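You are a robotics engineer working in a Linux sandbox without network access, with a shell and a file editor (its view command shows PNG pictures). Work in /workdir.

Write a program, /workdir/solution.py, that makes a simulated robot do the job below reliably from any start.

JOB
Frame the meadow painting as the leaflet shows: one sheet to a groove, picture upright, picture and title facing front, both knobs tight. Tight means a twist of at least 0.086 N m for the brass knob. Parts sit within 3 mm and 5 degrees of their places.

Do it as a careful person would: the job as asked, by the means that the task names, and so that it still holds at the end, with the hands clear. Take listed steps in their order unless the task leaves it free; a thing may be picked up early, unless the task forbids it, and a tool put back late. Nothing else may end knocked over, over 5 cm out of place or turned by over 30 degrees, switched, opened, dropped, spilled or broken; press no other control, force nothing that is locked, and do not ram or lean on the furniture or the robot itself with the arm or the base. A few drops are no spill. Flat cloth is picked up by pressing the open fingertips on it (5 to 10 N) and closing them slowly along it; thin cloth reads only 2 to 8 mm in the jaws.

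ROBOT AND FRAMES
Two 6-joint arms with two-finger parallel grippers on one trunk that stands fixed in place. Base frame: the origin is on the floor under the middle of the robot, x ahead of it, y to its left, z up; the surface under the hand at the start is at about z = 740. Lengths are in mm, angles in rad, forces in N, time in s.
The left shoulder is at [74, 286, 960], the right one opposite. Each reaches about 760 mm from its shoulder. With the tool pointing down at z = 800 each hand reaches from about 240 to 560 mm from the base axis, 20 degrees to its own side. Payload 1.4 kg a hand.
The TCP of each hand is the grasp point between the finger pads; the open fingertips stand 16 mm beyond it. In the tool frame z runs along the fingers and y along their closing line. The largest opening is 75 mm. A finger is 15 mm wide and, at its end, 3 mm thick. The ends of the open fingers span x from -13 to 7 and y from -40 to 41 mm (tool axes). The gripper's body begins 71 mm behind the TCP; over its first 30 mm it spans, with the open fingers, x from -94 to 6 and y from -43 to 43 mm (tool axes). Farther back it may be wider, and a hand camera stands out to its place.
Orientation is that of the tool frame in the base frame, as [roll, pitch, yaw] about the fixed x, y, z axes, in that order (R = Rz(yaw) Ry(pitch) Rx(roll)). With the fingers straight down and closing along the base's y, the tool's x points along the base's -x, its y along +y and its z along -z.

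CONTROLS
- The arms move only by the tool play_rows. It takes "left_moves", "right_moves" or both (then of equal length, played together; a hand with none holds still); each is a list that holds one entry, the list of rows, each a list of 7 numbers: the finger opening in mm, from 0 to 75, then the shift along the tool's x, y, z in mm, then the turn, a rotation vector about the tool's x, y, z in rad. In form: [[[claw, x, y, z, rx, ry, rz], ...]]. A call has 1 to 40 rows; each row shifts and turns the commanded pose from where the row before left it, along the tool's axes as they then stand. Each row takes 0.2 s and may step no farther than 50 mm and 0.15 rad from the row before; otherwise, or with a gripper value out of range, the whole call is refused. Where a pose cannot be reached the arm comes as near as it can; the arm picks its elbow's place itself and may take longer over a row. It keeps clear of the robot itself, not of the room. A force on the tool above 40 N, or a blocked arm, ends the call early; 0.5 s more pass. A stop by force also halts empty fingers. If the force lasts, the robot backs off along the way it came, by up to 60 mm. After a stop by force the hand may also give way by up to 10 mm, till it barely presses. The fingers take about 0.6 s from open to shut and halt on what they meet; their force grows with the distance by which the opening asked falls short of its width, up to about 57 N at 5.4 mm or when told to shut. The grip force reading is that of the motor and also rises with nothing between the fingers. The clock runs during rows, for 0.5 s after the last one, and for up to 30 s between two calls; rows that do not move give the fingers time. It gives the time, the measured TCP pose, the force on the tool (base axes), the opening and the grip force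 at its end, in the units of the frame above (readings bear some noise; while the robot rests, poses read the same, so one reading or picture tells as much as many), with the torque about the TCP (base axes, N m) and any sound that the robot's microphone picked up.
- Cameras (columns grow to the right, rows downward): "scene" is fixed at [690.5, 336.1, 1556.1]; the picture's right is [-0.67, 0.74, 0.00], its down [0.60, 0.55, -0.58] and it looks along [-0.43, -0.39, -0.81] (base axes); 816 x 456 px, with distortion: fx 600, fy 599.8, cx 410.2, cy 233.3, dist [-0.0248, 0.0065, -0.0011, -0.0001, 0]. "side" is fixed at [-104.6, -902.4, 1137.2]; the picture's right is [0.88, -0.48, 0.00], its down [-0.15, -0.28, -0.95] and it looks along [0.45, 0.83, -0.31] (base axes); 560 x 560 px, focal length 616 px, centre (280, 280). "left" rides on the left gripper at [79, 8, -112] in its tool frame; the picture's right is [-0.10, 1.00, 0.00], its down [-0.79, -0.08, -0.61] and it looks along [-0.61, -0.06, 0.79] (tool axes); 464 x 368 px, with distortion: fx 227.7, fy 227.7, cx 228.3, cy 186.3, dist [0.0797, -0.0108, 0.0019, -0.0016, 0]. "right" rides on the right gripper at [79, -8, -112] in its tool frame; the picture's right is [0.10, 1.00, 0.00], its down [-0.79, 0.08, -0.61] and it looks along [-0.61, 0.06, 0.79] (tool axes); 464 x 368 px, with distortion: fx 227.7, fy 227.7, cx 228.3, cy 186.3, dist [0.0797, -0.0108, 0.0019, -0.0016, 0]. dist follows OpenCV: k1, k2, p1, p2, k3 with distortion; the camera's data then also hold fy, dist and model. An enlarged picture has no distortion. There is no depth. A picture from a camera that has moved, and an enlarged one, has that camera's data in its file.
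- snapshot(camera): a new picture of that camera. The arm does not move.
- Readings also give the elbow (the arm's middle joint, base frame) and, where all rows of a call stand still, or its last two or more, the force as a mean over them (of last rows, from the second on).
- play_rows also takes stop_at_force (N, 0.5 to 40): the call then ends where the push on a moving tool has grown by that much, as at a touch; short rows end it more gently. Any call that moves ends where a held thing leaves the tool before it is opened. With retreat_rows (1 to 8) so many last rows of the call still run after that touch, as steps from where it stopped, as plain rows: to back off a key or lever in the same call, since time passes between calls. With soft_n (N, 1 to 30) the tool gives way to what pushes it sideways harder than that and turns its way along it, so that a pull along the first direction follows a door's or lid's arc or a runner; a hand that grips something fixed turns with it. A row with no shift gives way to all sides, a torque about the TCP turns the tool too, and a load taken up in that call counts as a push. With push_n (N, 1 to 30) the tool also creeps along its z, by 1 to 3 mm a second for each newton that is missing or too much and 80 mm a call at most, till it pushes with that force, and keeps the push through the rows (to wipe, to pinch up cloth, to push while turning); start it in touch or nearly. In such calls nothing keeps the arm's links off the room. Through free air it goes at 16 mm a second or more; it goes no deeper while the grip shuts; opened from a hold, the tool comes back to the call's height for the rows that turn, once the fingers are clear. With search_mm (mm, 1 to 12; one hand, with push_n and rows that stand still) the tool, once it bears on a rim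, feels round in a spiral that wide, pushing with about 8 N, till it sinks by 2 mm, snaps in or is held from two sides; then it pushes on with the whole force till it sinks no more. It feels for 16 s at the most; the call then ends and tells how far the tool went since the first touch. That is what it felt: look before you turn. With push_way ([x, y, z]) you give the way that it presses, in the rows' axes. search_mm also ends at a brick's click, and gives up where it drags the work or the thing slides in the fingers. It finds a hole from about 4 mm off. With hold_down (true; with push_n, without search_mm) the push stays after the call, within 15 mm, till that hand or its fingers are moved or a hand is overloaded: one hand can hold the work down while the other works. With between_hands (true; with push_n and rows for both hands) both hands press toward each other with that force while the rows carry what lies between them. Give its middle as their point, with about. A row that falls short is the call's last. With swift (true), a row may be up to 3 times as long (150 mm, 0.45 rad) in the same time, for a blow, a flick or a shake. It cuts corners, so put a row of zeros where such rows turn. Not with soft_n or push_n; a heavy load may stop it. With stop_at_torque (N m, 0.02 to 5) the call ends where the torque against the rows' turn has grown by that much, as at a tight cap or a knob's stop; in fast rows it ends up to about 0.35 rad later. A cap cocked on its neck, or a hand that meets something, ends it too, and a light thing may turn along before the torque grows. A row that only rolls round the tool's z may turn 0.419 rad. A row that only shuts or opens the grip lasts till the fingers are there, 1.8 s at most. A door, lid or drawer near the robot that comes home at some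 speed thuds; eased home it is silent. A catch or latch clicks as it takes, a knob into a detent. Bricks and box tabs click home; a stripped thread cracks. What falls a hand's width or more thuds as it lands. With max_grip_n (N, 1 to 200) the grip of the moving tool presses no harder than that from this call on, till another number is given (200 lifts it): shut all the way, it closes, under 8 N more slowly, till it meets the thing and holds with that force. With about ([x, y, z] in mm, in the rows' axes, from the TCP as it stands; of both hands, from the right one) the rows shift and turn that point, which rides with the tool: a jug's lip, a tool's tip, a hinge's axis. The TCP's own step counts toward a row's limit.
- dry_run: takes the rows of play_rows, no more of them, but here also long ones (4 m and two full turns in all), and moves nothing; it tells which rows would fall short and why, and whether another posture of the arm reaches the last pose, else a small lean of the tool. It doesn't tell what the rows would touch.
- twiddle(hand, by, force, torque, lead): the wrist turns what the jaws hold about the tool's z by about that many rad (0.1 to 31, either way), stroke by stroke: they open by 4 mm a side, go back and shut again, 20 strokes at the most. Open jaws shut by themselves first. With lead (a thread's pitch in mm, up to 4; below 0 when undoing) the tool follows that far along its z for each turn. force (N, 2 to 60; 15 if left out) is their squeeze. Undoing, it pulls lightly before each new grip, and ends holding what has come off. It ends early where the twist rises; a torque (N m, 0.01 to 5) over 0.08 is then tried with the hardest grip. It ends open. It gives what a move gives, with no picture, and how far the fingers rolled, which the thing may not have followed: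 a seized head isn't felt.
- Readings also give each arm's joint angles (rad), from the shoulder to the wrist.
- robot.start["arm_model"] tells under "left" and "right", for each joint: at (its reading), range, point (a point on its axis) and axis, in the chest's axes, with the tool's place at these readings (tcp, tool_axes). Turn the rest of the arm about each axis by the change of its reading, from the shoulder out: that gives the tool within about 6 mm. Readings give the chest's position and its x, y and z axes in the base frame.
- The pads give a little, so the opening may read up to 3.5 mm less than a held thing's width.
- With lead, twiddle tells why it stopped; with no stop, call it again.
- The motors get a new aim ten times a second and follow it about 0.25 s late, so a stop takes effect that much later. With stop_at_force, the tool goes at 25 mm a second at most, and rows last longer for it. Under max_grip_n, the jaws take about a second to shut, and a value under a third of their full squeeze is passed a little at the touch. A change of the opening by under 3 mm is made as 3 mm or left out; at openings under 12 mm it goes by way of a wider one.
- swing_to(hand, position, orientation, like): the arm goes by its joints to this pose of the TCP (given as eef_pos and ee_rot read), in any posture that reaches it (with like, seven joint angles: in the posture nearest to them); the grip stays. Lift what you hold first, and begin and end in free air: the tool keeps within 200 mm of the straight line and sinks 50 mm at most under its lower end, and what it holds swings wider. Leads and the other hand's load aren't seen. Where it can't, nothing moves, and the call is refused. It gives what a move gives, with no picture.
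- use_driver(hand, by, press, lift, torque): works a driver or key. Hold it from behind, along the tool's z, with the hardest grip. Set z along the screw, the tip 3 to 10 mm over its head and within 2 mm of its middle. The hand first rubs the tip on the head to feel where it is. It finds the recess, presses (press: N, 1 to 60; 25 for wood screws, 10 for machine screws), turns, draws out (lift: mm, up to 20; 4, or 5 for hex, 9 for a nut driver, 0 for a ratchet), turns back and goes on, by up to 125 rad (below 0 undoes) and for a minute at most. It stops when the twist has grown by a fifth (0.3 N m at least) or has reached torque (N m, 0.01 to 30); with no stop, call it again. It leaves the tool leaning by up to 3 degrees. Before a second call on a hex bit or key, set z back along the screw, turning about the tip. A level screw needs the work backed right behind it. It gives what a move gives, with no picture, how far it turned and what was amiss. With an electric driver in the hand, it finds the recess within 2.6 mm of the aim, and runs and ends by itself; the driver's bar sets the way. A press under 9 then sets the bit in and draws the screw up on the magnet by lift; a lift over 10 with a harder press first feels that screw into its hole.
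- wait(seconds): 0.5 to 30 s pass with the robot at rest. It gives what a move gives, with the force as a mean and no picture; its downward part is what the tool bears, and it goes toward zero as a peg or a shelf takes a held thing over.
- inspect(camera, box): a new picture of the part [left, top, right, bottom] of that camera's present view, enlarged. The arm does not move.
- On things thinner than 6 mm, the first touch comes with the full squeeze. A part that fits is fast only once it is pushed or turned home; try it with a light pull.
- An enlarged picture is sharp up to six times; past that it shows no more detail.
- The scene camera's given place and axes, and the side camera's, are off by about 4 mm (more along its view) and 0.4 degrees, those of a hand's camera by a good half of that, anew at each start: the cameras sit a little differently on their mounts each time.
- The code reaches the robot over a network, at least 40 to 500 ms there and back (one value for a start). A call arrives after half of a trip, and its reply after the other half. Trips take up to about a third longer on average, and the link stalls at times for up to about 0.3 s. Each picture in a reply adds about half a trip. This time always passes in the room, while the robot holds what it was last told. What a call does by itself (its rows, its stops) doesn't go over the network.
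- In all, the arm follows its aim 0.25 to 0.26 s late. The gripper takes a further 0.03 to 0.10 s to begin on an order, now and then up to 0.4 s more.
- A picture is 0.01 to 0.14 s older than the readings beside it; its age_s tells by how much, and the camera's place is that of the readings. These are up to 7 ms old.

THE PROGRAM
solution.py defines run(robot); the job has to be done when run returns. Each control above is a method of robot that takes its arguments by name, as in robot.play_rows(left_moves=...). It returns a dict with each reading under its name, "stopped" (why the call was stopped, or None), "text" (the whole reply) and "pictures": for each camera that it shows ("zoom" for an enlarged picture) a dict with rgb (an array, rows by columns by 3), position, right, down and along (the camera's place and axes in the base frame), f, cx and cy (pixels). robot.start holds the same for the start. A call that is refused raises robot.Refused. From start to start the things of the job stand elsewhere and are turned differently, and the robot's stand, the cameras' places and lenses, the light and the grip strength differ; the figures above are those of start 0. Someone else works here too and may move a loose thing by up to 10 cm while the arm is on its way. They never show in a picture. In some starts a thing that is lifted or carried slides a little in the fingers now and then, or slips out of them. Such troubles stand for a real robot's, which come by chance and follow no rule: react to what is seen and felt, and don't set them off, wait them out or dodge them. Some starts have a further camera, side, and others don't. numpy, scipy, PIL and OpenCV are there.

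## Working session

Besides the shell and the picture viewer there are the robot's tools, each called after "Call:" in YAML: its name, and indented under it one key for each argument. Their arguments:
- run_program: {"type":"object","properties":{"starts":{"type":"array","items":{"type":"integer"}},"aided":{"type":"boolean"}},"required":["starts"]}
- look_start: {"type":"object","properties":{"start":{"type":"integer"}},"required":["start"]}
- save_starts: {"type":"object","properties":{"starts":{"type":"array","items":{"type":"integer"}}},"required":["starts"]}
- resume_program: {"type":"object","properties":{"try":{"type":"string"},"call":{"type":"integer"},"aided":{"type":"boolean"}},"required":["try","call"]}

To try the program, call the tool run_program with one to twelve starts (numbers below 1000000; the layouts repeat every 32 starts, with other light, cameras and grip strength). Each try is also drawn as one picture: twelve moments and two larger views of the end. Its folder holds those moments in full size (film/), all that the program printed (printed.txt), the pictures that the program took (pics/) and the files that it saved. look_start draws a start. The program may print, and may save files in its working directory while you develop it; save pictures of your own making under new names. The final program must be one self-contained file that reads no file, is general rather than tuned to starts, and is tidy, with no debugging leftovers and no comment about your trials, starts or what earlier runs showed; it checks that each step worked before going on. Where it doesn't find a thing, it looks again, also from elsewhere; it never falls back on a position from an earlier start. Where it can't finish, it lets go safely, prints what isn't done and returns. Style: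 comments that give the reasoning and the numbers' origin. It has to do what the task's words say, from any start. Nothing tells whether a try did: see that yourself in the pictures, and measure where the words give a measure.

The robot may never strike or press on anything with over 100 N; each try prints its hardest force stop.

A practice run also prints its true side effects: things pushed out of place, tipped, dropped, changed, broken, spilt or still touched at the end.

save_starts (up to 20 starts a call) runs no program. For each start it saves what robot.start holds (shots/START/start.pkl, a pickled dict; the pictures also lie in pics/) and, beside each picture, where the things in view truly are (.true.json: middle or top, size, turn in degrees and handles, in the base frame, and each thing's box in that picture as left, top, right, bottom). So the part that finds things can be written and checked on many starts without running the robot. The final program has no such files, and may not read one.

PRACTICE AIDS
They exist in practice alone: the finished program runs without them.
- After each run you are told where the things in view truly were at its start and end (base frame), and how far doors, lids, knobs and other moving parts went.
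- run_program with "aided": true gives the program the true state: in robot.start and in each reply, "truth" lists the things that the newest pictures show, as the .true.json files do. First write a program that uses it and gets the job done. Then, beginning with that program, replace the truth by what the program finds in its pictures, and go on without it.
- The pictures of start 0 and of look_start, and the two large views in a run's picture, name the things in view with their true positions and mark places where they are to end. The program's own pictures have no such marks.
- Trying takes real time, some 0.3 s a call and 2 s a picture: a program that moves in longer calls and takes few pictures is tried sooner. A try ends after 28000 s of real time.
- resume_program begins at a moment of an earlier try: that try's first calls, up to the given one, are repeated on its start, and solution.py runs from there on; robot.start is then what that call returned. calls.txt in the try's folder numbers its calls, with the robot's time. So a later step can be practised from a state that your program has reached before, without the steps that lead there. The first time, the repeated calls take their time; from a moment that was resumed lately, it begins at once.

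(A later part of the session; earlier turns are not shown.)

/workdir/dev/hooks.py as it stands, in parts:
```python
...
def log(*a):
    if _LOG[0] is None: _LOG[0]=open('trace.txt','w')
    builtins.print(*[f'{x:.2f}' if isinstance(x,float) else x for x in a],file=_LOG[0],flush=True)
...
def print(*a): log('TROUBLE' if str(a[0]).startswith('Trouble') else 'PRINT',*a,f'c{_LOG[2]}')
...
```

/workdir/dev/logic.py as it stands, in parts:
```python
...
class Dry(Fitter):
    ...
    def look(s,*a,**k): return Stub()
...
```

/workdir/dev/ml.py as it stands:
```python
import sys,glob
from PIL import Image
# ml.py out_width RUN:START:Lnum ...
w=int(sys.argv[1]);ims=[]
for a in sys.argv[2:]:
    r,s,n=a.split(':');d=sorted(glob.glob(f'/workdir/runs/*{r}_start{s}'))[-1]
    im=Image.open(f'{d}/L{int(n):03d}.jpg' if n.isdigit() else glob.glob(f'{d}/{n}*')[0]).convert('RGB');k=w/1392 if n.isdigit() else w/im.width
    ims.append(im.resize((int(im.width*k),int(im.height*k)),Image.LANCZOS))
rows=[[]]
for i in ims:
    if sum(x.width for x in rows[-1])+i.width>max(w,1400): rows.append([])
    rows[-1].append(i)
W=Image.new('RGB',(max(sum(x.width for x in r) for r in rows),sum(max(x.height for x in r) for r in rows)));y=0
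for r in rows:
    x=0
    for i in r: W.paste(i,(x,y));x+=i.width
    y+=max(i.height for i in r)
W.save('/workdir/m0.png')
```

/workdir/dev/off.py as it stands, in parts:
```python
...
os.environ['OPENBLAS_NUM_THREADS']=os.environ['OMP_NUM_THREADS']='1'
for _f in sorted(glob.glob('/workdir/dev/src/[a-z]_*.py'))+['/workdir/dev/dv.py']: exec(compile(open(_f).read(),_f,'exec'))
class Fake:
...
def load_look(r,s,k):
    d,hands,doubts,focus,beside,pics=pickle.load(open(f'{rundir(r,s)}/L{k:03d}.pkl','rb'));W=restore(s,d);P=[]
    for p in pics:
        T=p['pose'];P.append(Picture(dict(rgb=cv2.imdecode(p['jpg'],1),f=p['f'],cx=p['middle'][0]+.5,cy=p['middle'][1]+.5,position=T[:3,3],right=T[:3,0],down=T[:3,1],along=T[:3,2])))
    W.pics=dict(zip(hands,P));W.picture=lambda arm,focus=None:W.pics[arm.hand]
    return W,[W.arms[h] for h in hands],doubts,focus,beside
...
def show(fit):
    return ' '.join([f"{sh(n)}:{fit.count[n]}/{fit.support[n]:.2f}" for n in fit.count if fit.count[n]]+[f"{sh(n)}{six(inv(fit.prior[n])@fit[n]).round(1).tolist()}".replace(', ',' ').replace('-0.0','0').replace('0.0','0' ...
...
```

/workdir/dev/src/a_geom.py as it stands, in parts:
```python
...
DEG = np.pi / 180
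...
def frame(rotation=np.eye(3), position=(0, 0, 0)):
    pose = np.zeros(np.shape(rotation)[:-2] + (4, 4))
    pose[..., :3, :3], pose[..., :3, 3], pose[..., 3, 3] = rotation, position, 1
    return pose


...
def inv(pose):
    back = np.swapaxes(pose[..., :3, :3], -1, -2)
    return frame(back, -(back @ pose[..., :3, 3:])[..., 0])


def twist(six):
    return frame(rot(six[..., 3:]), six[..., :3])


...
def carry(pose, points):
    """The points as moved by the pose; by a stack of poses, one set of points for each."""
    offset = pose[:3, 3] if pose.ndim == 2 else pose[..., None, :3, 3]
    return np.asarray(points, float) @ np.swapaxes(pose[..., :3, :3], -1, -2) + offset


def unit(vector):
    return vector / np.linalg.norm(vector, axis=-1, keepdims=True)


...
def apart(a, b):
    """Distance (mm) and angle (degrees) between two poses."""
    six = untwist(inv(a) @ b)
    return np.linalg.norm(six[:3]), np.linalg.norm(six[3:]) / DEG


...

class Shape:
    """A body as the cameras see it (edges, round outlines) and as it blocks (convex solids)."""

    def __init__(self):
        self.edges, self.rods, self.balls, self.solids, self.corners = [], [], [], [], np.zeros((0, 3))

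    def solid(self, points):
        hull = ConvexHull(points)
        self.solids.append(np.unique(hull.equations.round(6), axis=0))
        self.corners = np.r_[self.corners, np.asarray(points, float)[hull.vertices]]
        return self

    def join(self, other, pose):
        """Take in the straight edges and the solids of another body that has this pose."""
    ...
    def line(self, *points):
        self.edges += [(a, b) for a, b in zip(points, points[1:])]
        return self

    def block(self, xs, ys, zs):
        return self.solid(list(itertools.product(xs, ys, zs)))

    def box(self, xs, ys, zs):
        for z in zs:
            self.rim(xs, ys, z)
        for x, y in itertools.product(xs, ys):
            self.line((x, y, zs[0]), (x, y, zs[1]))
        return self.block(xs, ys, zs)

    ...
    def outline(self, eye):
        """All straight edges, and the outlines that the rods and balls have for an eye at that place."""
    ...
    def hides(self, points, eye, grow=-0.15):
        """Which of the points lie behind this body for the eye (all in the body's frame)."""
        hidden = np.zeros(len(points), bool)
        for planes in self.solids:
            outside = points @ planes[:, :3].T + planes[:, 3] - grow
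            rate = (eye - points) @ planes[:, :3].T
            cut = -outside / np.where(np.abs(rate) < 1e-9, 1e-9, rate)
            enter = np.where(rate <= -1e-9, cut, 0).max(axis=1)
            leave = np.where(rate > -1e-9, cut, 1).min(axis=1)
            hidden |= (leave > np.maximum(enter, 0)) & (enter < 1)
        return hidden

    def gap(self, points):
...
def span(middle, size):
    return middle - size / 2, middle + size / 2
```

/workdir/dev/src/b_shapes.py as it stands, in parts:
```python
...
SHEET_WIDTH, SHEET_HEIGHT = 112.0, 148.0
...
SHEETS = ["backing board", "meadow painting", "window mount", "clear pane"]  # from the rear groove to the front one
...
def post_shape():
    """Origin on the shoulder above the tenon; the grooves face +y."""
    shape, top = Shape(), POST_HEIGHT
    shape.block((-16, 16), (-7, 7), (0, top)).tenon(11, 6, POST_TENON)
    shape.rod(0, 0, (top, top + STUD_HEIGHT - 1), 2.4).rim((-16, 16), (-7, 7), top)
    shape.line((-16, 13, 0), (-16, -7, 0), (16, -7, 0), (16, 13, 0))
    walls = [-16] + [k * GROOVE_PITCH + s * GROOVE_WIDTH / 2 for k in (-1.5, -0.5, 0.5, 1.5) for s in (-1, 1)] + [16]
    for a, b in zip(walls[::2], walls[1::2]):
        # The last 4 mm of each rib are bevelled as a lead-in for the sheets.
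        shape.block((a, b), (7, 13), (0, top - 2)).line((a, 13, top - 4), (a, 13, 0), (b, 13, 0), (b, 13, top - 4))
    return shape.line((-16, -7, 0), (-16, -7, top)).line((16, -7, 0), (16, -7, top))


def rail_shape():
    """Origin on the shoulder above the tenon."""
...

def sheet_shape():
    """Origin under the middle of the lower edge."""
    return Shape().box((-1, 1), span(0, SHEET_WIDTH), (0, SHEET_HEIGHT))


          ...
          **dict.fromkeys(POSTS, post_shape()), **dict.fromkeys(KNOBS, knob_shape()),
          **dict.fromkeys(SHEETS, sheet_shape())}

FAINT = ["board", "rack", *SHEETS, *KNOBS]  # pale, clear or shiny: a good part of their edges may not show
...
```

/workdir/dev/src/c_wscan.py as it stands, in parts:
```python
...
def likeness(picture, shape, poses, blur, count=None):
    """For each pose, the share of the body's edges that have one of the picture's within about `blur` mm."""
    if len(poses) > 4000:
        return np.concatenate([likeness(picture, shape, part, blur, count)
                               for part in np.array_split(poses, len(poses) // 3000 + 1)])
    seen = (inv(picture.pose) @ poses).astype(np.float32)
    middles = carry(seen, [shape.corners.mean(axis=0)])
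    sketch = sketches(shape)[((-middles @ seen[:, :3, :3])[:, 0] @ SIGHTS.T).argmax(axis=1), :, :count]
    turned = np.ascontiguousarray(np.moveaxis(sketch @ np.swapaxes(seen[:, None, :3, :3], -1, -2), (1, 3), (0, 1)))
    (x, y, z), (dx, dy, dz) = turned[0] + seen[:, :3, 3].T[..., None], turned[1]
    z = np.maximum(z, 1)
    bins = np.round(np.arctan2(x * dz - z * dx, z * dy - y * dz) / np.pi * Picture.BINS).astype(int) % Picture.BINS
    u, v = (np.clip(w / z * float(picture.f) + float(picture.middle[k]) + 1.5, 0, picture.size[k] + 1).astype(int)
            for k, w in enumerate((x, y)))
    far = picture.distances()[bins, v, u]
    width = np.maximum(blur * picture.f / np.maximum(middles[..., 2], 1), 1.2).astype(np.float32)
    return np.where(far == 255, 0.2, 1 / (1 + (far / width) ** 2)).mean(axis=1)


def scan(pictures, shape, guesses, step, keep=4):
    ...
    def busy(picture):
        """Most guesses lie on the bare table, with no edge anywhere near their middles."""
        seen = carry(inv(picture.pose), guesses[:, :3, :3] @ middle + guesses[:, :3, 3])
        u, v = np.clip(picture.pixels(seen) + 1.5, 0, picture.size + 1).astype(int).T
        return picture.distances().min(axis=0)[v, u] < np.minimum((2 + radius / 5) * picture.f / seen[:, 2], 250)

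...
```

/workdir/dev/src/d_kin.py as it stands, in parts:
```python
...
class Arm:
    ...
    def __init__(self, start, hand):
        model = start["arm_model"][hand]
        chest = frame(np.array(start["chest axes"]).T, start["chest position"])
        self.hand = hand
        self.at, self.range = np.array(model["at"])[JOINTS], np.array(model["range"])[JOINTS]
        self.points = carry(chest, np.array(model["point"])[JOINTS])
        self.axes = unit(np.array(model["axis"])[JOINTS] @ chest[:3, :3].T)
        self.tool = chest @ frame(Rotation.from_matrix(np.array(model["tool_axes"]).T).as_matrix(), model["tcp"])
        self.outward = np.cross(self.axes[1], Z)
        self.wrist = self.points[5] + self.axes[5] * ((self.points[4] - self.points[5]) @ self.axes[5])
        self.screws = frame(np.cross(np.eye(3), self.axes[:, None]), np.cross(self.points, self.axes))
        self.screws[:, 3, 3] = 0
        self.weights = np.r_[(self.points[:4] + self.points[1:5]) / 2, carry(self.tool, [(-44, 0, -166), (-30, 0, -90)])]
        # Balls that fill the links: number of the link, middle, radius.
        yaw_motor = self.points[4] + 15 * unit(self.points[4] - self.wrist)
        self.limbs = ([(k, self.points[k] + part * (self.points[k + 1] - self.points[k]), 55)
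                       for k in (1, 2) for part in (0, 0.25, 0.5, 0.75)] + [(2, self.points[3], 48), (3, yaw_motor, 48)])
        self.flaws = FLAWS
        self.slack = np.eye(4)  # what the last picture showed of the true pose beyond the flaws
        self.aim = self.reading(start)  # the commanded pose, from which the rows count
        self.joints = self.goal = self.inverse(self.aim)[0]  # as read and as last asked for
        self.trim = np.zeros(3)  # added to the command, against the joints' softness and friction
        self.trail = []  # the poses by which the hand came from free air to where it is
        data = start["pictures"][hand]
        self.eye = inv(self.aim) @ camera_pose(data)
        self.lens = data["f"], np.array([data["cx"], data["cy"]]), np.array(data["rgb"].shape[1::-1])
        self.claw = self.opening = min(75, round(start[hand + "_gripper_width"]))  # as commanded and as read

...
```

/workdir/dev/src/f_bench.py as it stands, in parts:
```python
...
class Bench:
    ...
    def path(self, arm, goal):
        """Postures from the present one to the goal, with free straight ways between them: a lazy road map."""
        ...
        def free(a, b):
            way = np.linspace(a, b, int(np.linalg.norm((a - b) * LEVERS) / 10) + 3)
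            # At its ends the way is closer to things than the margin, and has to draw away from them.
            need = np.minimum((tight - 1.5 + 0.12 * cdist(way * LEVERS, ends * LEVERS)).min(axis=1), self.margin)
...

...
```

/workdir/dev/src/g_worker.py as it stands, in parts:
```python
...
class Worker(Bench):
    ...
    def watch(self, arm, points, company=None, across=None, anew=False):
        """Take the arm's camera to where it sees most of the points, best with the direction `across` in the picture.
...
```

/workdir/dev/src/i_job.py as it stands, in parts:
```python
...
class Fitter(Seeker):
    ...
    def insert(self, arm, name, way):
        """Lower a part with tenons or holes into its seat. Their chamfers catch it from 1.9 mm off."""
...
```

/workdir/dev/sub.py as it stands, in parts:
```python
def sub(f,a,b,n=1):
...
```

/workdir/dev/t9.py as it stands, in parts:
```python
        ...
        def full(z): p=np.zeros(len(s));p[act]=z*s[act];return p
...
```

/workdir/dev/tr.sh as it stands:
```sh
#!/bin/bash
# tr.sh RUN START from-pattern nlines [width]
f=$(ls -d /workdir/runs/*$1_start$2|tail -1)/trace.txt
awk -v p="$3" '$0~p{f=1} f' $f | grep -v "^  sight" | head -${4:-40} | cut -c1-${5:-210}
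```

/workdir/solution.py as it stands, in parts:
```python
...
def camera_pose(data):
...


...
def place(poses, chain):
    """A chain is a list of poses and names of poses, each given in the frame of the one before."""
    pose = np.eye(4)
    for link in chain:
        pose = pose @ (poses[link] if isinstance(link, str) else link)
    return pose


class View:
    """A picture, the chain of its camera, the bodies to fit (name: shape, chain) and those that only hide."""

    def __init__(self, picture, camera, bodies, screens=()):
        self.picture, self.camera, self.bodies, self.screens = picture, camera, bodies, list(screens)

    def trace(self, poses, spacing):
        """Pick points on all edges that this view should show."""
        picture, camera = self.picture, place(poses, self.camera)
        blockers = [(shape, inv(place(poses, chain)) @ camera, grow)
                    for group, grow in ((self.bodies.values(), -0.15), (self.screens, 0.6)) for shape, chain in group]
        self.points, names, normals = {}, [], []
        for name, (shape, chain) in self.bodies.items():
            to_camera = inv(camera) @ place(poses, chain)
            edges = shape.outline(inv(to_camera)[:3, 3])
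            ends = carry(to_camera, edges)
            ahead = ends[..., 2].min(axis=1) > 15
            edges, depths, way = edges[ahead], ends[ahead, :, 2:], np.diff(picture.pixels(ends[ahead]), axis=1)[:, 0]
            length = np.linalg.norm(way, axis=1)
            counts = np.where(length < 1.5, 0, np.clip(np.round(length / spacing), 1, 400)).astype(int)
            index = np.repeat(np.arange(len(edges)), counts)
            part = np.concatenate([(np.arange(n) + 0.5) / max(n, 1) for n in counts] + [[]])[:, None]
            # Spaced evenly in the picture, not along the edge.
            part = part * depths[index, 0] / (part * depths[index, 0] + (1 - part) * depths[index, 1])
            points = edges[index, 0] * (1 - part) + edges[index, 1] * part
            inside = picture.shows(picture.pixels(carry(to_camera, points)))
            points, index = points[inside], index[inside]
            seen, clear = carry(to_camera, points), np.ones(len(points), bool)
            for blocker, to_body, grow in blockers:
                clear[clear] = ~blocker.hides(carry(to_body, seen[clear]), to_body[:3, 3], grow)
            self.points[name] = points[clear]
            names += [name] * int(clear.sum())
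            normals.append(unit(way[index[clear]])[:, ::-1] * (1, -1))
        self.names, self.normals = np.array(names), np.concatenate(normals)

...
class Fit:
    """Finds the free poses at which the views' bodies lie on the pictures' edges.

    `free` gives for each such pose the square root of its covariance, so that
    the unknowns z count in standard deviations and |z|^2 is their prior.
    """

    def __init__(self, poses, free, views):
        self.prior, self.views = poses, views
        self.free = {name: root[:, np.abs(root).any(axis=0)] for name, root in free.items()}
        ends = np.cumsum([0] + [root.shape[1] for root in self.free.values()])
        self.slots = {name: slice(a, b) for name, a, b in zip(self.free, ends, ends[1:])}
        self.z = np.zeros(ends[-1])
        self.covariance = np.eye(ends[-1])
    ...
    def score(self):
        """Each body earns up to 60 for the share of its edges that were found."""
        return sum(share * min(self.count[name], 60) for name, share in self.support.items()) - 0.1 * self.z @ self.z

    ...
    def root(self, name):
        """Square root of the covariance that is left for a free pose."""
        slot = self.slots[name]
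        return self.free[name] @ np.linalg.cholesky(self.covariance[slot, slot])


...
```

View /workdir/m0.png

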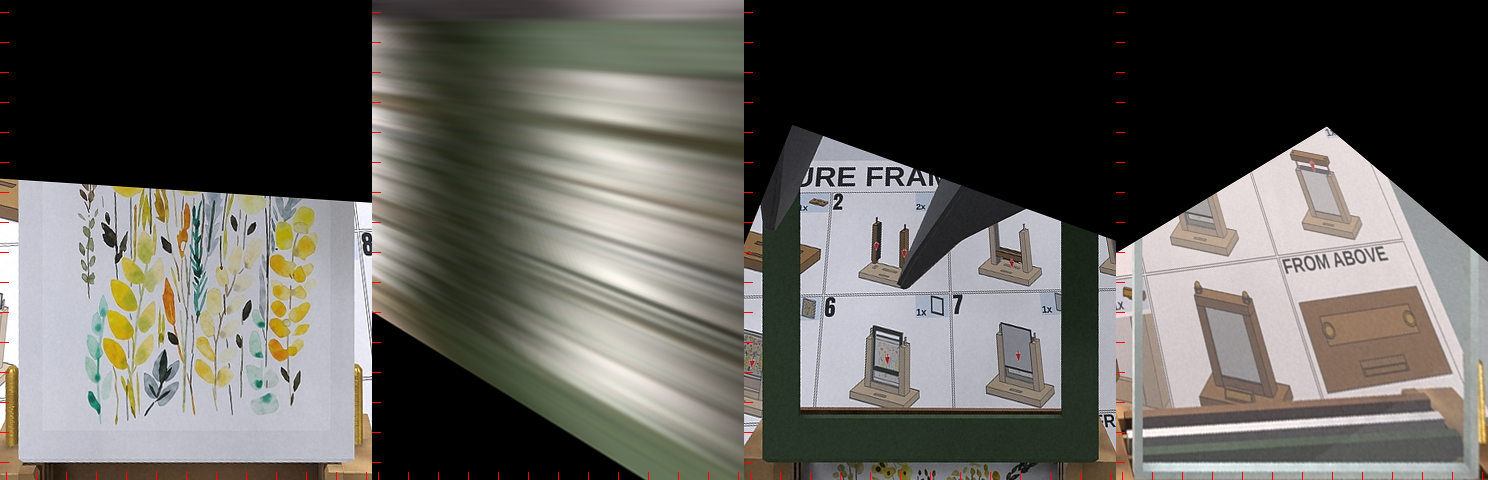

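```bash
cd /workdir; dev/tr.sh 028 15 "L137 " 24 140 | grep -v rival | sed -E 's/ u[12]\[[^]]*\]//g'; python dev/ml.py 700 028:15:139 028:15:140 028:15:141
```

```text
  L137 r+l foot:0/0.00 u2:153/0.88 k2:54/0.72 top:268/0.83 bottom:0/0.00 k2[-0.4 -2.3 -1.4 4.0 1.8 -0.1] R[-0.7 -0.1 -
    at second knob [ 3.6 -0.7 18.4  1.9  4.4 79.8]
  settle 0.60 [ 0.3 -0.2 -0.1] trim [-0.   0.9  1. ] c1070
  L138 r+l foot:0/0.00 u2:137/0.72 k2:57/0.70 top:286/0.90 bottom:0/0.00 k2[0.3 -3.4 -0.5 -5.1 0 0] R[-0.2 -1.0 -
    at second knob [ 1.7 -0.9 10.4 -4.1 -3.3 80. ]
  settle 0.60 [0.3 0.  0.2] trim [-0.   0.9  0.9] c1078
  L139 r+l foot:0/0.00 u2:138/0.72 k2:64/0.75 top:276/0.88 bottom:0/0.00 k2[0.1 0 0.2 -0.6 0 0] R[-0.1 0.3 -0.1 -0.1 0 0] 
    at second knob [-0.3  0.4 10.3 -0.7 -0.1 80.3]
  above 5.62
  L140 r+l foot:0/0.00 u2:158/0.84 k2:68/0.68 top:221/0.82 bottom:0/0.00 k2[-0.5 6.0 2.3 4.6 0 0] R[0.3 0.5 -0.
    at second knob [-5.3  0.5  7.3  3.4  3.6 79.9]
  above 7.33
line_up right second knob  True c1084
  L141 r+l foot:0/0.00 u1:49/0.31 u2:126/0.68 k2:60/0.67 top:178/0.67 bottom:0/0.00 k2[0 -0
    at second knob [-3.9  0.6  5.7  1.6  2.4 79.9]
  !! insert the second knob did not go in
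  !! fit_part the second knob did not go in
  !! bring the second knob did not go in
TROUBLE Trouble: the second knob did not go in. c1088
recover second knob c1088
retreat left c1088
retreat right c1089
locate foot c1090
```

View /workdir/m0.png

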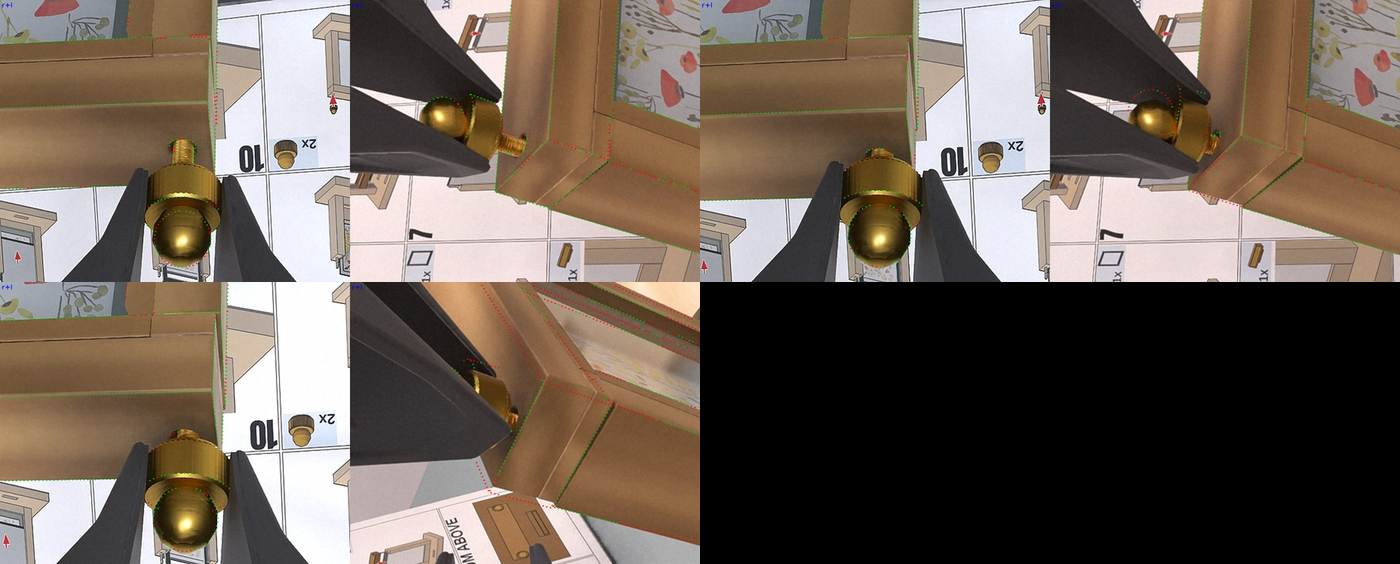

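```bash
cd /workdir; cat > dev/t27.py <<'E'
exec(open('dev/off.py').read())
import cProfile,pstats
W,arms,doubts,focus,beside=load_look('028',15,88)
pr=cProfile.Profile();pr.enable();t=time.time()
f=W.look(arms,doubts,focus,beside);print(time.time()-t)
W.go=lambda *a:True
t=time.time();W.watch(arms[1],focus);print(time.time()-t)
pr.disable();pstats.Stats(pr).sort_stats('cumtime').print_stats(22)
E
. dev/env; python dev/t27.py | grep -vE "^$" | cut -c1-130 | sed 's#/workdir/dev/src/##'
```

```text
1.946307897567749
0.43802785873413086
         765882 function calls (765515 primitive calls) in 2.384 seconds
   Ordered by: cumulative time
   List reduced from 329 to 22 due to restriction <22>
   ncalls  tottime  percall  cumtime  percall filename:lineno(function)
        1    0.000    0.000    1.946    1.946 g_worker.py:177(look)
        2    0.000    0.000    1.931    0.965 c_vision.py:225(solve)
       40    0.007    0.000    1.257    0.031 c_vision.py:162(linearise)
        8    0.009    0.001    1.124    0.140 c_vision.py:205(refine)
     6400    0.702    0.000    1.032    0.000 a_geom.py:187(hides)
       56    0.073    0.001    1.008    0.018 c_vision.py:85(trace)
        8    0.087    0.011    0.807    0.101 c_vision.py:173(search)
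        1    0.004    0.004    0.438    0.438 g_worker.py:203(watch)
       31    0.185    0.006    0.423    0.014 c_vision.py:186(scores)
    68841    0.334    0.000    0.334    0.000 {method 'reduce' of 'numpy.ufunc' objects}
        1    0.001    0.001    0.199    0.199 f_bench.py:273(lookouts)
       93    0.126    0.001    0.163    0.002 c_vision.py:187(<genexpr>)
    33183    0.011    0.000    0.162    0.000 {method 'min' of 'numpy.ndarray' objects}
    33148    0.012    0.000    0.161    0.000 {method 'max' of 'numpy.ndarray' objects}
      7/1    0.005    0.001    0.153    0.153 f_bench.py:65(clearance)
     1904    0.021    0.000    0.147    0.000 c_vision.py:114(project)
        6    0.097    0.016    0.099    0.017 f_bench.py:297(between)
    18295    0.076    0.000    0.099    0.000 a_geom.py:63(carry)
     1360    0.021    0.000    0.093    0.000 c_vision.py:154(poses)
```

```bash
cd /workdir; cp -r dev/src dev/src_028; cat dev/logic.py dev/smoke.py | cut -c1-260; python - <<'E'
import json,glob
t=json.load(open('shots/15/pics/000_scene.true.json'))['things']
for x in t[:20]: print({k:v for k,v in x.items() if k!='box'})
E
```

```text
# whole job on a perfect kinematic robot without vision: python dev/logic.py N...
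exec(open('dev/off.py').read())
import traceback
class Stub:
    free={};support={}
    def misses(s,n): return False
class Dry(Fitter):
    def explore(s): pass
    def look(s,*a,**k): return Stub()
    def locate(s,n): s.lost.discard(n)
    def close_on(s,arm,name,g): s.robot.width[arm.hand]=g.widths[0]-.8;super().close_on(arm,name,g)
    def knob_gap(s,arm,name): s.poses[name][2,3]=max(TOP_Z,s.poses[name][2,3]-1.5);return s.poses[name][2,3]-TOP_Z
    def above(s,name): return max(super().above(name),0)
for _n in('take','hand_over','set_down','fit_part','screw','recover'):
    def f(s,*a,_n=_n):
        s.robot.steps.append(_n[:4]+''.join(':'+(x.hand[0] if isinstance(x,Arm) else sh(x)) for x in a if isinstance(x,(Arm,str))));return getattr(Fitter,_n)(s,*a)
    setattr(Dry,_n,f)
class Fake2(Fake):
    def play_rows(s,**k):
        r=super().play_rows(**k)
        for h,a in s.W.arms.items():
            if a.claw==0: r[h+'_gripper_width']=s.width[h];r[h+'_ft_torque']=[0,0,.2]
        return r
for n in map(int,sys.argv[1:]):
    R=Fake2(n);R.steps=[];R.width=dict(left=18,right=18);W=truth_bench(Dry(R),all_truth(n));R.W=W;W.lost.clear();t=time.time()
    if n in LEAF: x,y,a=LEAF[n];W.put('leaflet',W.pose('foot')@level(x,y,TABLE_Z-FOOT_Z,a))
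    try:
        for a in W.arms.values(): W.park(a)
        W.work();res='OK'
    except Exception as e: res='FAIL '+(str(e) if isinstance(e,Trouble) else traceback.format_exc()[-700:])
    print(n,res,f'{time.time()-t:.0f}s calls {R.calls} rows {R.rows}',' '.join(x for x in R.steps if x[:4] not in('take','fit_','scre')),flush=True)
# offline smoke test of the built solution.py (with hooks): fake robot with start pictures
import os,pickle,sys
os.makedirs('/tmp/smoke',exist_ok=True);src=open('/workdir/solution.py').read();os.chdir('/tmp/smoke')
G={'__name__':'sol'};exec(compile(src,'solution.py','exec'),G);np=G['np'];Rot=G['Rotation']
class Fake:
    class Refused(Exception): pass
    def __init__(s,n):
        s.start=pickle.load(open(f'/workdir/shots/{n}/start.pkl','rb'));s.T={h:G['rpose'](s.start,h) for h in('left','right')};s.w=dict(left=75,right=75);s.n=0
    def rep(s):
        r={'stopped':None,'text':''};s.n+=1
        if s.n>int(sys.argv[2]): raise KeyError('enough')
        for h,T in s.T.items(): r.update({h+'_eef_pos':T[:3,3],h+'_ee_rot':Rot.from_matrix(T[:3,:3]).as_euler('xyz'),h+'_gripper_width':s.w[h],h+'_contact_force':[0,0,0],h+'_ft_torque':[0,0,0],h+'_grip_force':0})
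        return r
    def play_rows(s,left_moves=None,right_moves=None,**k):
        for h,m in(('left',left_moves),('right',right_moves)):
            for row in (m[0] if m else []): s.T[h]=s.T[h]@G['twist'](np.array(row[1:]));s.w[h]=row[0]
        return s.rep()
    def snapshot(s,camera): return {**s.rep(),'pictures':s.start['pictures']}
    def inspect(s,camera,box): return {**s.rep(),'pictures':{'zoom':s.start['pictures'][camera]}}
if len(sys.argv)>3: exec(sys.argv[3],G)
G['run'](Fake(int(sys.argv[1])));print(open('trace.txt').read()[-1500:])
{'name': 'frame foot', 'centre': [445.0, -140.0, 751.0], 'size': [190.0, 96.0, 22.0], 'yaw': -90.0, 'tilt': 0, 'foot_top_z': [740.0, 762.0]}
{'name': 'frame upright', 'centre': [505.0, -336.0, 845.0], 'size': [20.0, 32.0, 201.0], 'yaw': -102.0, 'tilt': 0, 'foot_top_z': [745.0, 946.0]}
{'name': 'frame upright', 'centre': [490.0, -404.0, 845.0], 'size': [20.0, 32.0, 201.0], 'yaw': -102.0, 'tilt': 0, 'foot_top_z': [745.0, 946.0]}
{'name': 'bottom rail', 'centre': [337.0, -230.0, 759.0], 'size': [101.0, 32.0, 30.0], 'yaw': 117.0, 'tilt': 13, 'foot_top_z': [735.0, 784.0]}
{'name': 'top rail', 'centre': [359.0, -441.0, 771.0], 'size': [142.0, 32.0, 20.0], 'yaw': -102.0, 'tilt': 0, 'foot_top_z': [761.0, 781.0]}
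{'name': 'title block', 'centre': [282.0, -53.0, 752.0], 'size': [68.0, 16.0, 24.0], 'yaw': 73.0, 'tilt': 0, 'foot_top_z': [740.0, 764.0]}
{'name': 'clear pane', 'centre': [378.0, 185.0, 823.0], 'size': [112.0, 2.0, 148.0], 'yaw': -78.0, 'tilt': 1, 'foot_top_z': [749.0, 897.0]}
{'name': 'window mount', 'centre': [404.0, 48.0, 823.0], 'size': [112.0, 2.0, 148.0], 'yaw': -78.0, 'tilt': 2, 'foot_top_z': [749.0, 897.0]}
{'name': 'meadow painting', 'centre': [478.0, 207.0, 823.0], 'size': [112.0, 2.0, 148.0], 'yaw': -78.0, 'tilt': 1, 'foot_top_z': [749.0, 897.0]}
{'name': 'backing board', 'centre': [508.0, 70.0, 823.0], 'size': [112.0, 2.0, 148.0], 'yaw': -78.0, 'tilt': 1, 'foot_top_z': [749.0, 897.0]}
{'name': 'brass knob', 'centre': [387.0, -293.0, 772.0], 'size': [18.0, 18.0, 22.0], 'yaw': -102.0, 'tilt': 0, 'foot_top_z': [761.0, 782.0]}
{'name': 'brass knob', 'centre': [377.0, -337.0, 772.0], 'size': [18.0, 18.0, 22.0], 'yaw': -102.0, 'tilt': 0, 'foot_top_z': [761.0, 782.0]}
{'name': 'sheet rack', 'centre': [441.0, 127.0, 755.0], 'size': [280.0, 160.0, 31.0], 'yaw': -78.0, 'tilt': 0, 'foot_top_z': [740.0, 771.0]}
{'name': 'frame parts board', 'centre': [426.0, -409.0, 750.0], 'size': [260.0, 190.0, 21.0], 'yaw': -102.0, 'tilt': 0, 'foot_top_z': [740.0, 761.0]}
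{'name': 'frame leaflet', 'centre': [690.0, -144.0, 873.0], 'size': [420.0, 193.0, 265.0], 'yaw': -85.0, 'tilt': 0, 'foot_top_z': [740.0, 1005.0]}
```

```bash
cd /workdir; cat > /tmp/e1.py <<'E'
import sys;sys.path.insert(0,'dev');from sub import sub
sub('a_geom.py','''class Shape:
    """A body as the cameras see it (edges, round outlines) and as it blocks (convex solids)."""

    def __init__(self):
        self.edges, self.rods, self.balls, self.solids, self.corners = [], [], [], [], np.zeros((0, 3))
''','''class Balls:
    """A cluster of balls, as a screen that hides what is behind it."""

    def __init__(self, middles, radii):
        self.middles, self.radii = middles, radii

    def hides(self, points, eye, grow=0.0):
        way = points - eye
        part = np.clip(way @ (self.middles - eye).T / (way ** 2).sum(axis=1, keepdims=True), 0, 1)
        return (np.linalg.norm(eye + part[..., None] * way[:, None] - self.middles, axis=2) < self.radii + grow).any(axis=1)


class Shape:
    """A body as the cameras see it (edges, round outlines) and as it blocks (convex solids)."""

    def __init__(self):
        self.edges, self.rods, self.balls, self.solids, self.corners = [], [], [], [], np.zeros((0, 3))
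        self.opaque = self.solids

    @functools.cached_property
    def bound(self):
        middle = (self.corners.min(axis=0) + self.corners.max(axis=0)) / 2
        return Balls(middle[None], np.linalg.norm(self.corners - middle, axis=1).max())
''')
sub('a_geom.py','''        hidden = np.zeros(len(points), bool)
        for planes in self.solids:
            outside = points @ planes[:, :3].T + planes[:, 3] - grow
            rate = (eye - points) @ planes[:, :3].T
            cut = -outside / np.where(np.abs(rate) < 1e-9, 1e-9, rate)
            enter = np.where(rate <= -1e-9, cut, 0).max(axis=1)
            leave = np.where(rate > -1e-9, cut, 1).min(axis=1)
            hidden |= (leave > np.maximum(enter, 0)) & (enter < 1)
        return hidden
''','''        hidden, near = np.zeros(len(points), bool), self.bound.hides(points, eye, 1)
        points = points[near].T
        for planes in self.opaque if near.any() else ():
            outside = planes[:, :3] @ points + planes[:, 3:] - grow
            rate = planes[:, :3] @ (eye[:, None] - points)
            cut = -outside / np.where(np.abs(rate) < 1e-9, 1e-9, rate)
            enter = np.where(rate <= -1e-9, cut, 0).max(axis=0)
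            leave = np.where(rate > -1e-9, cut, 1).min(axis=0)
            hidden[near] |= (leave > np.maximum(enter, 0)) & (enter < 1)
        return hidden
''')
sub('b_shapes.py','''        # The last 4 mm of each rib are bevelled as a lead-in for the sheets.
        shape.block((a, b), (7, 13), (0, top - 2)).line((a, 13, top - 4), (a, 13, 0), (b, 13, 0), (b, 13, top - 4))
''','''        # The last 4 mm of each rib are bevelled as a lead-in for the sheets.
        shape.block((a, b), (7, 13), (0, top - 2)).line((a, 13, 0), (b, 13, 0))
    for x in walls:
        # One rib looks like the next, so in full length they would outvote the edges that tell them apart.
        shape.line((x, 13, top - 4), (x, 13, 0 if abs(x) == 16 else top - 30))
''')
sub('b_shapes.py','''def sheet_shape():
    """Origin under the middle of the lower edge."""
    return Shape().box((-1, 1), span(0, SHEET_WIDTH), (0, SHEET_HEIGHT))
''','''def sheet_shape(side=0.0, end=0.0, window=False):
    """Origin under the middle of the lower edge. A picture or a window may leave borders of these widths."""
    xs, ys, zs = (-1, 1), span(0, SHEET_WIDTH), (0, SHEET_HEIGHT)
    shape, (a, b), (c, d) = Shape().box(xs, ys, zs), span(0, SHEET_WIDTH - 2 * side), (end, SHEET_HEIGHT - end)
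    for x in xs[:bool(side) + window]:
        shape.line((x, a, c), (x, b, c), (x, b, d), (x, a, d), (x, a, c))
    if window:
        shape.opaque = (Shape().block(xs, (ys[0], a), zs).block(xs, (b, ys[1]), zs)
                        .block(xs, ys, (0, c)).block(xs, ys, (d, SHEET_HEIGHT)).solids)
    return shape
''')
sub('b_shapes.py','''          **dict.fromkeys(SHEETS, sheet_shape())}''','''          **dict(zip(SHEETS, [sheet_shape(), sheet_shape(8, 10), sheet_shape(12, 16, True), sheet_shape(3, 3, True)]))}''')
E
python /tmp/e1.py; cat > dev/src/c_vision.py <<'E'


# ---------------------------------------------------------------------------
# Seeing: the edges of the shapes are fitted to the edges in the pictures
# ---------------------------------------------------------------------------

EDGE_FLOOR = 1.6  # tone per pixel; the wood's grain stays under it
EDGE_TRUST = 0.5  # weight of an edge point; neighbours share their errors, so it counts as 1.4 pixels of noise
CREASE = 0.4  # an edge within a body's outline has its own colour on both sides, so it is faint and counts less
BINS = 12  # edges are sorted by direction


class Lens:
    """A camera without distortion, and its pose."""

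    def __init__(self, data):
        # OpenCV counts from the middle of the first pixel, the cameras from its corner.
        self.f, self.middle = data["f"], np.array([data["cx"], data["cy"]]) - 0.5
        self.size, axes = np.array(data["rgb"].shape[1::-1]), np.c_[data["right"], data["down"], data["along"]]
        self.pose = frame(Rotation.from_matrix(axes).as_matrix(), data["position"])

    def at(self, pose):
        moved = copy.copy(self)
        moved.pose = pose
        return moved

    def pixels(self, points):
        """Where points show that are given in the camera's frame."""
        return self.middle + self.f * points[..., :2] / np.maximum(points[..., 2:], 1.0)

    def shows(self, points):
        pixels = self.pixels(points)
        return np.all((pixels >= 3) & (pixels <= self.size - 4), axis=-1) & (points[..., 2] > 0)


class Picture(Lens):
    """One picture, freed of distortion."""

    def __init__(self, data):
        super().__init__(data)
        self.rgb = np.ascontiguousarray(data["rgb"])
        if "dist" in data:
            def matrix(fy):
                return np.array([[self.f, 0, self.middle[0]], [0, fy, self.middle[1]], [0, 0, 1]])
            maps = cv2.initUndistortRectifyMap(matrix(data["fy"]), np.asarray(data["dist"], float), None,
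                                               matrix(self.f), self.rgb.shape[1::-1], cv2.CV_32FC1)
            self.rgb = cv2.remap(self.rgb, *maps, cv2.INTER_CUBIC, borderMode=cv2.BORDER_REPLICATE)
        # The root of the brightness gives edges in the shade the same weight as those in the light.
        self.tone = cv2.GaussianBlur(np.sqrt(self.rgb.astype(np.float32) * 255), (0, 0), 0.8)
        self.explained = np.zeros(self.rgb.shape[:2], np.uint8)  # where edges do not count in a search

    def sample(self, pixels):
        pixels = pixels.astype(np.float32)
        return cv2.remap(self.tone, pixels[..., 0], pixels[..., 1], cv2.INTER_LINEAR, borderMode=cv2.BORDER_REPLICATE)

    @functools.cached_property
    def distances(self):
        """For each direction of the normal, every pixel's distance from the next such edge; 255 outside."""
        smooth = cv2.GaussianBlur(self.tone, (0, 0), 0.7)
        gx, gy = (cv2.Sobel(smooth, cv2.CV_32F, *d) for d in ((1, 0), (0, 1)))
        xx, yy, xy = (gx * gx).sum(2), (gy * gy).sum(2), (gx * gy).sum(2)
        angle = 0.5 * np.arctan2(2 * xy, xx - yy)
        strength = np.sqrt(xx + yy) / 8
        floor = max(EDGE_FLOOR, 2.5 * float(np.median(strength)))
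        dx, dy = ((strength * f(angle) * 50).astype(np.int16) for f in (np.cos, np.sin))
        found = cv2.Canny(dx, dy, floor * 50, floor * 100, L2gradient=True) > 255 * self.explained
        maps = []
        for k in range(BINS):
            alike = np.cos(2 * (angle - k * np.pi / BINS)) > np.cos(2 * 16 * DEG)
            far = cv2.distanceTransform((~(found & alike)).astype(np.uint8), cv2.DIST_L2, 3)
            maps.append(np.pad(np.minimum(far, 254), 1, constant_values=255))
        return np.array(maps, np.float32)

    def nearness(self, u, v, angles, width):
        """1 for a pixel on an edge with a normal at that angle, a half if it is `width` off."""
        u, v = (np.clip(w + 1.5, 0, size + 1).astype(int) for w, size in zip((u, v), self.size))
        far = self.distances[np.round(angles / np.pi * BINS).astype(int) % BINS, v, u]
        # A point that has left the picture speaks neither for nor against.
        return np.where(far == 255, 0.2, 1 / (1 + (far / width) ** 2))


def place(poses, chain):
    """A chain is a list of poses and names of poses, each given in the frame of the one before."""
    pose = np.eye(4)
    for link in chain:
        pose = pose @ (poses[link] if isinstance(link, str) else link)
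    return pose


class View:
    """A picture, the chain of its camera, the bodies to fit (name: shape, chain) and those that only hide."""

    def __init__(self, picture, camera, bodies, screens=()):
        self.picture, self.camera, self.bodies, self.screens = picture, camera, bodies, list(screens)

    def trace(self, poses, spacing):
        """Pick points on all edges that this view should show."""
        picture, camera = self.picture, place(poses, self.camera)
        blockers = [(shape, inv(place(poses, chain)) @ camera, grow)
                    for group, grow in ((self.bodies.values(), -0.15), (self.screens, 0.6)) for shape, chain in group]
        seen, normals, bodies = [], [], []
        for k, (shape, to_body, _) in enumerate(blockers[:len(self.bodies)]):
            ends = carry(inv(to_body), shape.outline(to_body[:3, 3]))
            ends = ends[ends[..., 2].min(axis=1) > 15]
            way = np.diff(picture.pixels(ends), axis=1)[:, 0]
            length = np.linalg.norm(way, axis=1)
            counts = np.where(length < 1.5, 0, np.clip(np.round(length / spacing), 1, 400)).astype(int)
            index = np.repeat(np.arange(len(ends)), counts)
            part = ((np.arange(len(index)) - (counts.cumsum() - counts)[index] + 0.5) / counts[index])[:, None]
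            # Spaced evenly in the picture, not along the edge.
            part = part * ends[index, 0, 2:] / (part * ends[index, 0, 2:] + (1 - part) * ends[index, 1, 2:])
            seen.append(ends[index, 0] * (1 - part) + ends[index, 1] * part)
            normals.append(unit(way[index])[:, ::-1] * (1, -1))
            bodies.append(np.full(len(index), k))
        seen, normals, bodies = map(np.concatenate, (seen, normals, bodies))
        clear = picture.shows(seen)
        for blocker, to_body, grow in blockers:
            clear[clear] = ~blocker.hides(carry(to_body, seen[clear]), to_body[:3, 3], grow)
        self.seen, self.normals, bodies = seen[clear], normals[clear], bodies[clear]
        self.names, self.weights, self.points = np.array(list(self.bodies))[bodies], np.ones(len(bodies)), {}
        for k, (name, (shape, to_body, _)) in enumerate(zip(self.bodies, blockers)):
            own, aside = self.seen[bodies == k], 0.4 * np.pad(self.normals[bodies == k], ((0, 0), (0, 1)))
            within = [shape.hides(carry(to_body, 1.5 * (own + side * aside)), to_body[:3, 3], 0) for side in (-1, 1)]
            self.points[name], self.weights[bodies == k] = carry(to_body, own), np.where(within[0] & within[1], CREASE, 1)

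    def project(self, poses):
        to_camera = inv(place(poses, self.camera))
        return self.picture.pixels(np.concatenate(
            [carry(to_camera @ place(poses, chain), self.points[name]) for name, (_, chain) in self.bodies.items()]))

    def match(self, reach):
        """Offset along the normal from each traced point to the most fitting edge, and that edge's worth."""
        if not len(self.seen):
            return np.zeros(0), np.zeros(0)
        steps = np.arange(-2 * reach - 2, 2 * reach + 2.1, 0.5)
        across = self.picture.pixels(self.seen)[:, None] + steps[:, None] * self.normals[:, None]
        along = self.normals[:, None, ::-1] * (1, -1)
        tone = np.mean([self.picture.sample(across + t * along) for t in (-2, -1, 0, 1, 2)], axis=0)
        slope = np.linalg.norm(tone[:, 2:] - tone[:, :-2], axis=2)
        before, at, after = slope[:, :-2], slope[:, 1:-1], slope[:, 2:]
        steps = steps[2:-2]
        worth = at ** 2 / (at ** 2 + (2 * EDGE_FLOOR) ** 2)
        score = np.where((at >= before) & (at > after), worth * at ** 0.25, 0) * np.exp(-0.5 * (steps / reach) ** 2)
        row, best = np.arange(len(score)), score.argmax(axis=1)
        bend = np.minimum(before - 2 * at + after, -1e-6)[row, best]
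        offset = steps[best] + 0.5 * np.clip(0.5 * (before - after)[row, best] / bend, -1, 1)
        return offset, np.where(score[row, best] > 0, worth[row, best], 0)

    def insight(self, poses, name, spots, found=False):
        """For each spot, what this view tells of how one body lies to the others there, as an inverse covariance.

        That is by the edges that should show, or only by those that are `found` in the picture.
        """
        self.trace(poses, 4)
        # An edge fixes a body across the plane through itself and the eye; 10 mm of it do so to 0.4 mm.
        camera, weights = place(poses, self.camera), self.weights * 4 * self.seen[:, 2] / self.picture.f * 0.6
        planes = unit(np.c_[self.normals, -(self.normals * self.seen[:, :2]).sum(axis=1) / self.seen[:, 2]]) @ camera[:3, :3].T
        if found:
            weights = weights * lies_on(*self.match(1.2))
        weights = weights * np.exp(-0.5 * (cdist(spots, carry(camera, self.seen)) / 28) ** 2)
        doubts = [np.linalg.inv(np.einsum("sn,ni,nj->sij", weights * pick, planes, planes) + 1e-4 * np.eye(3))
                  for pick in (self.names == name, self.names != name)]
        return np.linalg.inv(sum(doubts) + 0.25 ** 2 * np.eye(3))  # the shapes are true to about 0.25 mm


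def lies_on(offset, worth):
    return (np.abs(offset) < 1.0) & (worth > 0.3)


class Fit:
    """Finds the free poses at which the views' bodies lie on the pictures' edges.

    `free` gives for each such pose the square root of its covariance, so that
    the unknowns z count in standard deviations and |z|^2 is their prior.
    """

    def __init__(self, poses, free, views):
        self.prior, self.views = poses, views
        self.free = {name: root[:, np.abs(root).any(axis=0)] for name, root in free.items()}
        ends = np.cumsum([0] + [root.shape[1] for root in self.free.values()])
        self.slots = {name: slice(a, b) for name, a, b in zip(self.free, ends, ends[1:])}
        self.z = np.zeros(ends[-1])
        self.covariance = np.eye(ends[-1])
        self.bodies = list(dict.fromkeys(name for view in views for name in view.bodies))
        self.count, self.total = dict.fromkeys(self.bodies, 0), dict.fromkeys(self.bodies, 0)  # points found and sought

    def __getitem__(self, name):
        return self.prior[name] @ twist(self.free[name] @ self.z[self.slots[name]]) if name in self.free else self.prior[name]

    def poses(self):
        return {name: self[name] for name in self.prior}

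    def rates(self, view, spacing):
        """Trace a view; how the pixels of its points move with z."""
        poses = self.poses()
        view.trace(poses, spacing)
        pixels = view.project(poses)
        rates = np.zeros((len(pixels), 2, len(self.z)))
        links = {link for chain in (view.camera, *(chain for _, chain in view.bodies.values()))
                 for link in chain if isinstance(link, str)}
        for name in links & set(self.free):
            for k, column in enumerate(self.free[name].T, self.slots[name].start):
                rates[..., k] = (view.project({**poses, name: poses[name] @ twist(1e-3 * column)}) - pixels) / 1e-3
        return rates

    def search(self, views, names, samples=3000):
        """Anneal a swarm of guesses for these bodies, from the doubt that is left down to about two pixels."""
        random, root, voters = np.random.default_rng(0), np.linalg.cholesky(self.covariance), []
        for view in views:
            rates = self.rates(view, 5) @ root
            # A small body gets as many votes as a large one.
            shares = sum((view.names == name) / max(view.weights[view.names == name].sum(), 1) for name in names)
            pick = random.random(len(rates)) < view.weights * shares * 300 / len(names) / len(views)
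            voters.append((view.picture, view.picture.pixels(view.seen[pick]), np.arctan2(*view.normals[pick].T[::-1]), rates[pick]))
        rates = np.concatenate([rates for *_, rates in voters])
        if len(rates) < 6:
            return
        _, sizes, modes = np.linalg.svd(rates.reshape(-1, len(self.z)) / np.sqrt(len(rates)), full_matrices=False)
        # Only the ways of moving that show in these pictures are tried.
        sizes, modes = sizes[:max(1, np.sum(sizes > 0.2))], modes[:max(1, np.sum(sizes > 0.2))]

        def scores(swarm, width):
            near = [picture.nearness(*(pixels[:, k] + swarm @ (modes @ moves[:, k].T) for k in (0, 1)), angles, width)
                    for picture, pixels, angles, moves in voters]
            return np.concatenate(near, axis=1).mean(axis=1) - 0.004 * (swarm ** 2).sum(axis=1)

        swarm = 1.2 * random.standard_normal((3 * samples, len(sizes))) * (np.arange(3 * samples) > 0)[:, None]
        width = max(2.0, sizes[0] / 7)
        for left in range(int(np.log(width / 1.5) / np.log(1.45)) + 2, -1, -1):
            ranked = swarm[np.argsort(-scores(swarm, width))]
            # Guesses that are nearly alike count once, so that rival solutions stay alive.
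            cells = np.round(ranked[:samples // 2] * sizes / (2 * width))
            best = ranked[np.sort(np.unique(cells, axis=0, return_index=True)[1])[:8 + 8 * left]]
            stride = np.minimum(0.6, width / np.maximum(sizes, 1e-6))
            noise = random.standard_normal((samples, len(sizes))) * stride * random.uniform(0.2, 1.2, (samples, 1))
            swarm = np.r_[best, best[random.integers(len(best), size=samples)] + noise]
            width = max(1.5, width / 1.45)
        self.z = self.z + root @ (best[0] @ modes)

    def refine(self, views, names, reaches=(3, 2, 1.5, 1.2)):
        """Robust Gauss-Newton steps on the distances from these bodies' points to the nearest edges."""
        for reach in reaches:
            rate = np.concatenate([np.einsum("nkd,nk->nd", self.rates(view, 6), view.normals) for view in views])
            offset, worth = np.concatenate([view.match(reach) for view in views], axis=1)
            bodies, step = np.concatenate([view.names for view in views]), np.zeros(len(self.z))
            trust = EDGE_TRUST * worth * np.concatenate([view.weights for view in views]) * np.isin(bodies, names)
            for _ in range(6):
                weight = trust / (1 + ((offset - rate @ step) / (0.5 * reach)) ** 2) ** 2
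                information = np.eye(len(step)) + rate.T @ (rate * weight[:, None])
                step = np.linalg.solve(information, rate.T @ (weight * offset) - self.z)
            self.z = self.z + step
        self.covariance = np.linalg.inv(information)
        for name in names:
            self.count[name] = int(lies_on(offset - rate @ step, worth)[bodies == name].sum())
            self.total[name] = int((bodies == name).sum())
        return self

    def solve(self, last=None):
        """Take in the views one by one. The body `last` is only sought after that, in all of them at once."""
        first = [name for name in self.bodies if name != last]
        for k, view in enumerate(self.views if first else ()):
            self.search([view], first)
            if last or view is not self.views[-1]:
                self.refine(self.views[:k + 1], first, (3, 1.5))
        if last:
            self.search(self.views, [last])
        return self.refine(self.views, self.bodies)

    def support(self, *names):
        """The share of these bodies' edge points that were found."""
        return sum(self.count[name] for name in names) / max(1, sum(self.total[name] for name in names))

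    def score(self):
        """Each body earns up to 60 for the share of its edges that were found."""
        return sum(self.support(name) * min(count, 60) for name, count in self.count.items()) - 0.1 * self.z @ self.z

    def sees(self, *names):
        """Whether bodies are there. On floor boards, up to six in ten of a small one's points find some edge by chance."""
        return sum(self.count[name] for name in names) >= 15 and self.support(*names) > (0.55 if names[0] in FAINT else 0.7)

    def misses(self, *names):
        """Whether bodies should show and do not."""
        return sum(self.total[name] for name in names) >= 15 and self.support(*names) < 0.45

    def root(self, name):
        """Square root of the covariance that is left for a free pose."""
        slot = self.slots[name]
        return self.free[name] @ np.linalg.cholesky(self.covariance[slot, slot])
E
cat > /tmp/e2.py <<'E'
import sys;sys.path.insert(0,'dev');from sub import sub
sub('c_wscan.py','''    bins = np.round(np.arctan2(x * dz - z * dx, z * dy - y * dz) / np.pi * Picture.BINS).astype(int) % Picture.BINS
    u, v = (np.clip(w / z * float(picture.f) + float(picture.middle[k]) + 1.5, 0, picture.size[k] + 1).astype(int)
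            for k, w in enumerate((x, y)))
    far = picture.distances()[bins, v, u]
    width = np.maximum(blur * picture.f / np.maximum(middles[..., 2], 1), 1.2).astype(np.float32)
    return np.where(far == 255, 0.2, 1 / (1 + (far / width) ** 2)).mean(axis=1)
''','''    u, v = (w / z * float(picture.f) + float(middle) for w, middle in zip((x, y), picture.middle))
    width = np.maximum(blur * picture.f / np.maximum(middles[..., 2], 1), 1.2).astype(np.float32)
    return picture.nearness(u, v, np.arctan2(x * dz - z * dx, z * dy - y * dz), width).mean(axis=1)
''')
sub('c_wscan.py','picture.distances().min(axis=0)','picture.distances.min(axis=0)')
sub('d_kin.py','''        data = start["pictures"][hand]
        self.eye = inv(self.aim) @ camera_pose(data)
        self.lens = data["f"], np.array([data["cx"], data["cy"]]), np.array(data["rgb"].shape[1::-1])
''','''        self.eye = inv(self.aim) @ Lens(start["pictures"][hand]).pose
''')
E
python /tmp/e2.py; cat dev/sub.py
```

```text
def sub(f,a,b,n=1):
    f='/workdir/dev/'+(f if '/' in f or not f[1]=='_' else 'src/'+f)
    s=open(f).read();assert s.count(a)>=1,(f,a);assert n==0 or s.count(a)==1,('ambiguous',f,a);open(f,'w').write(s.replace(a,b))
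```

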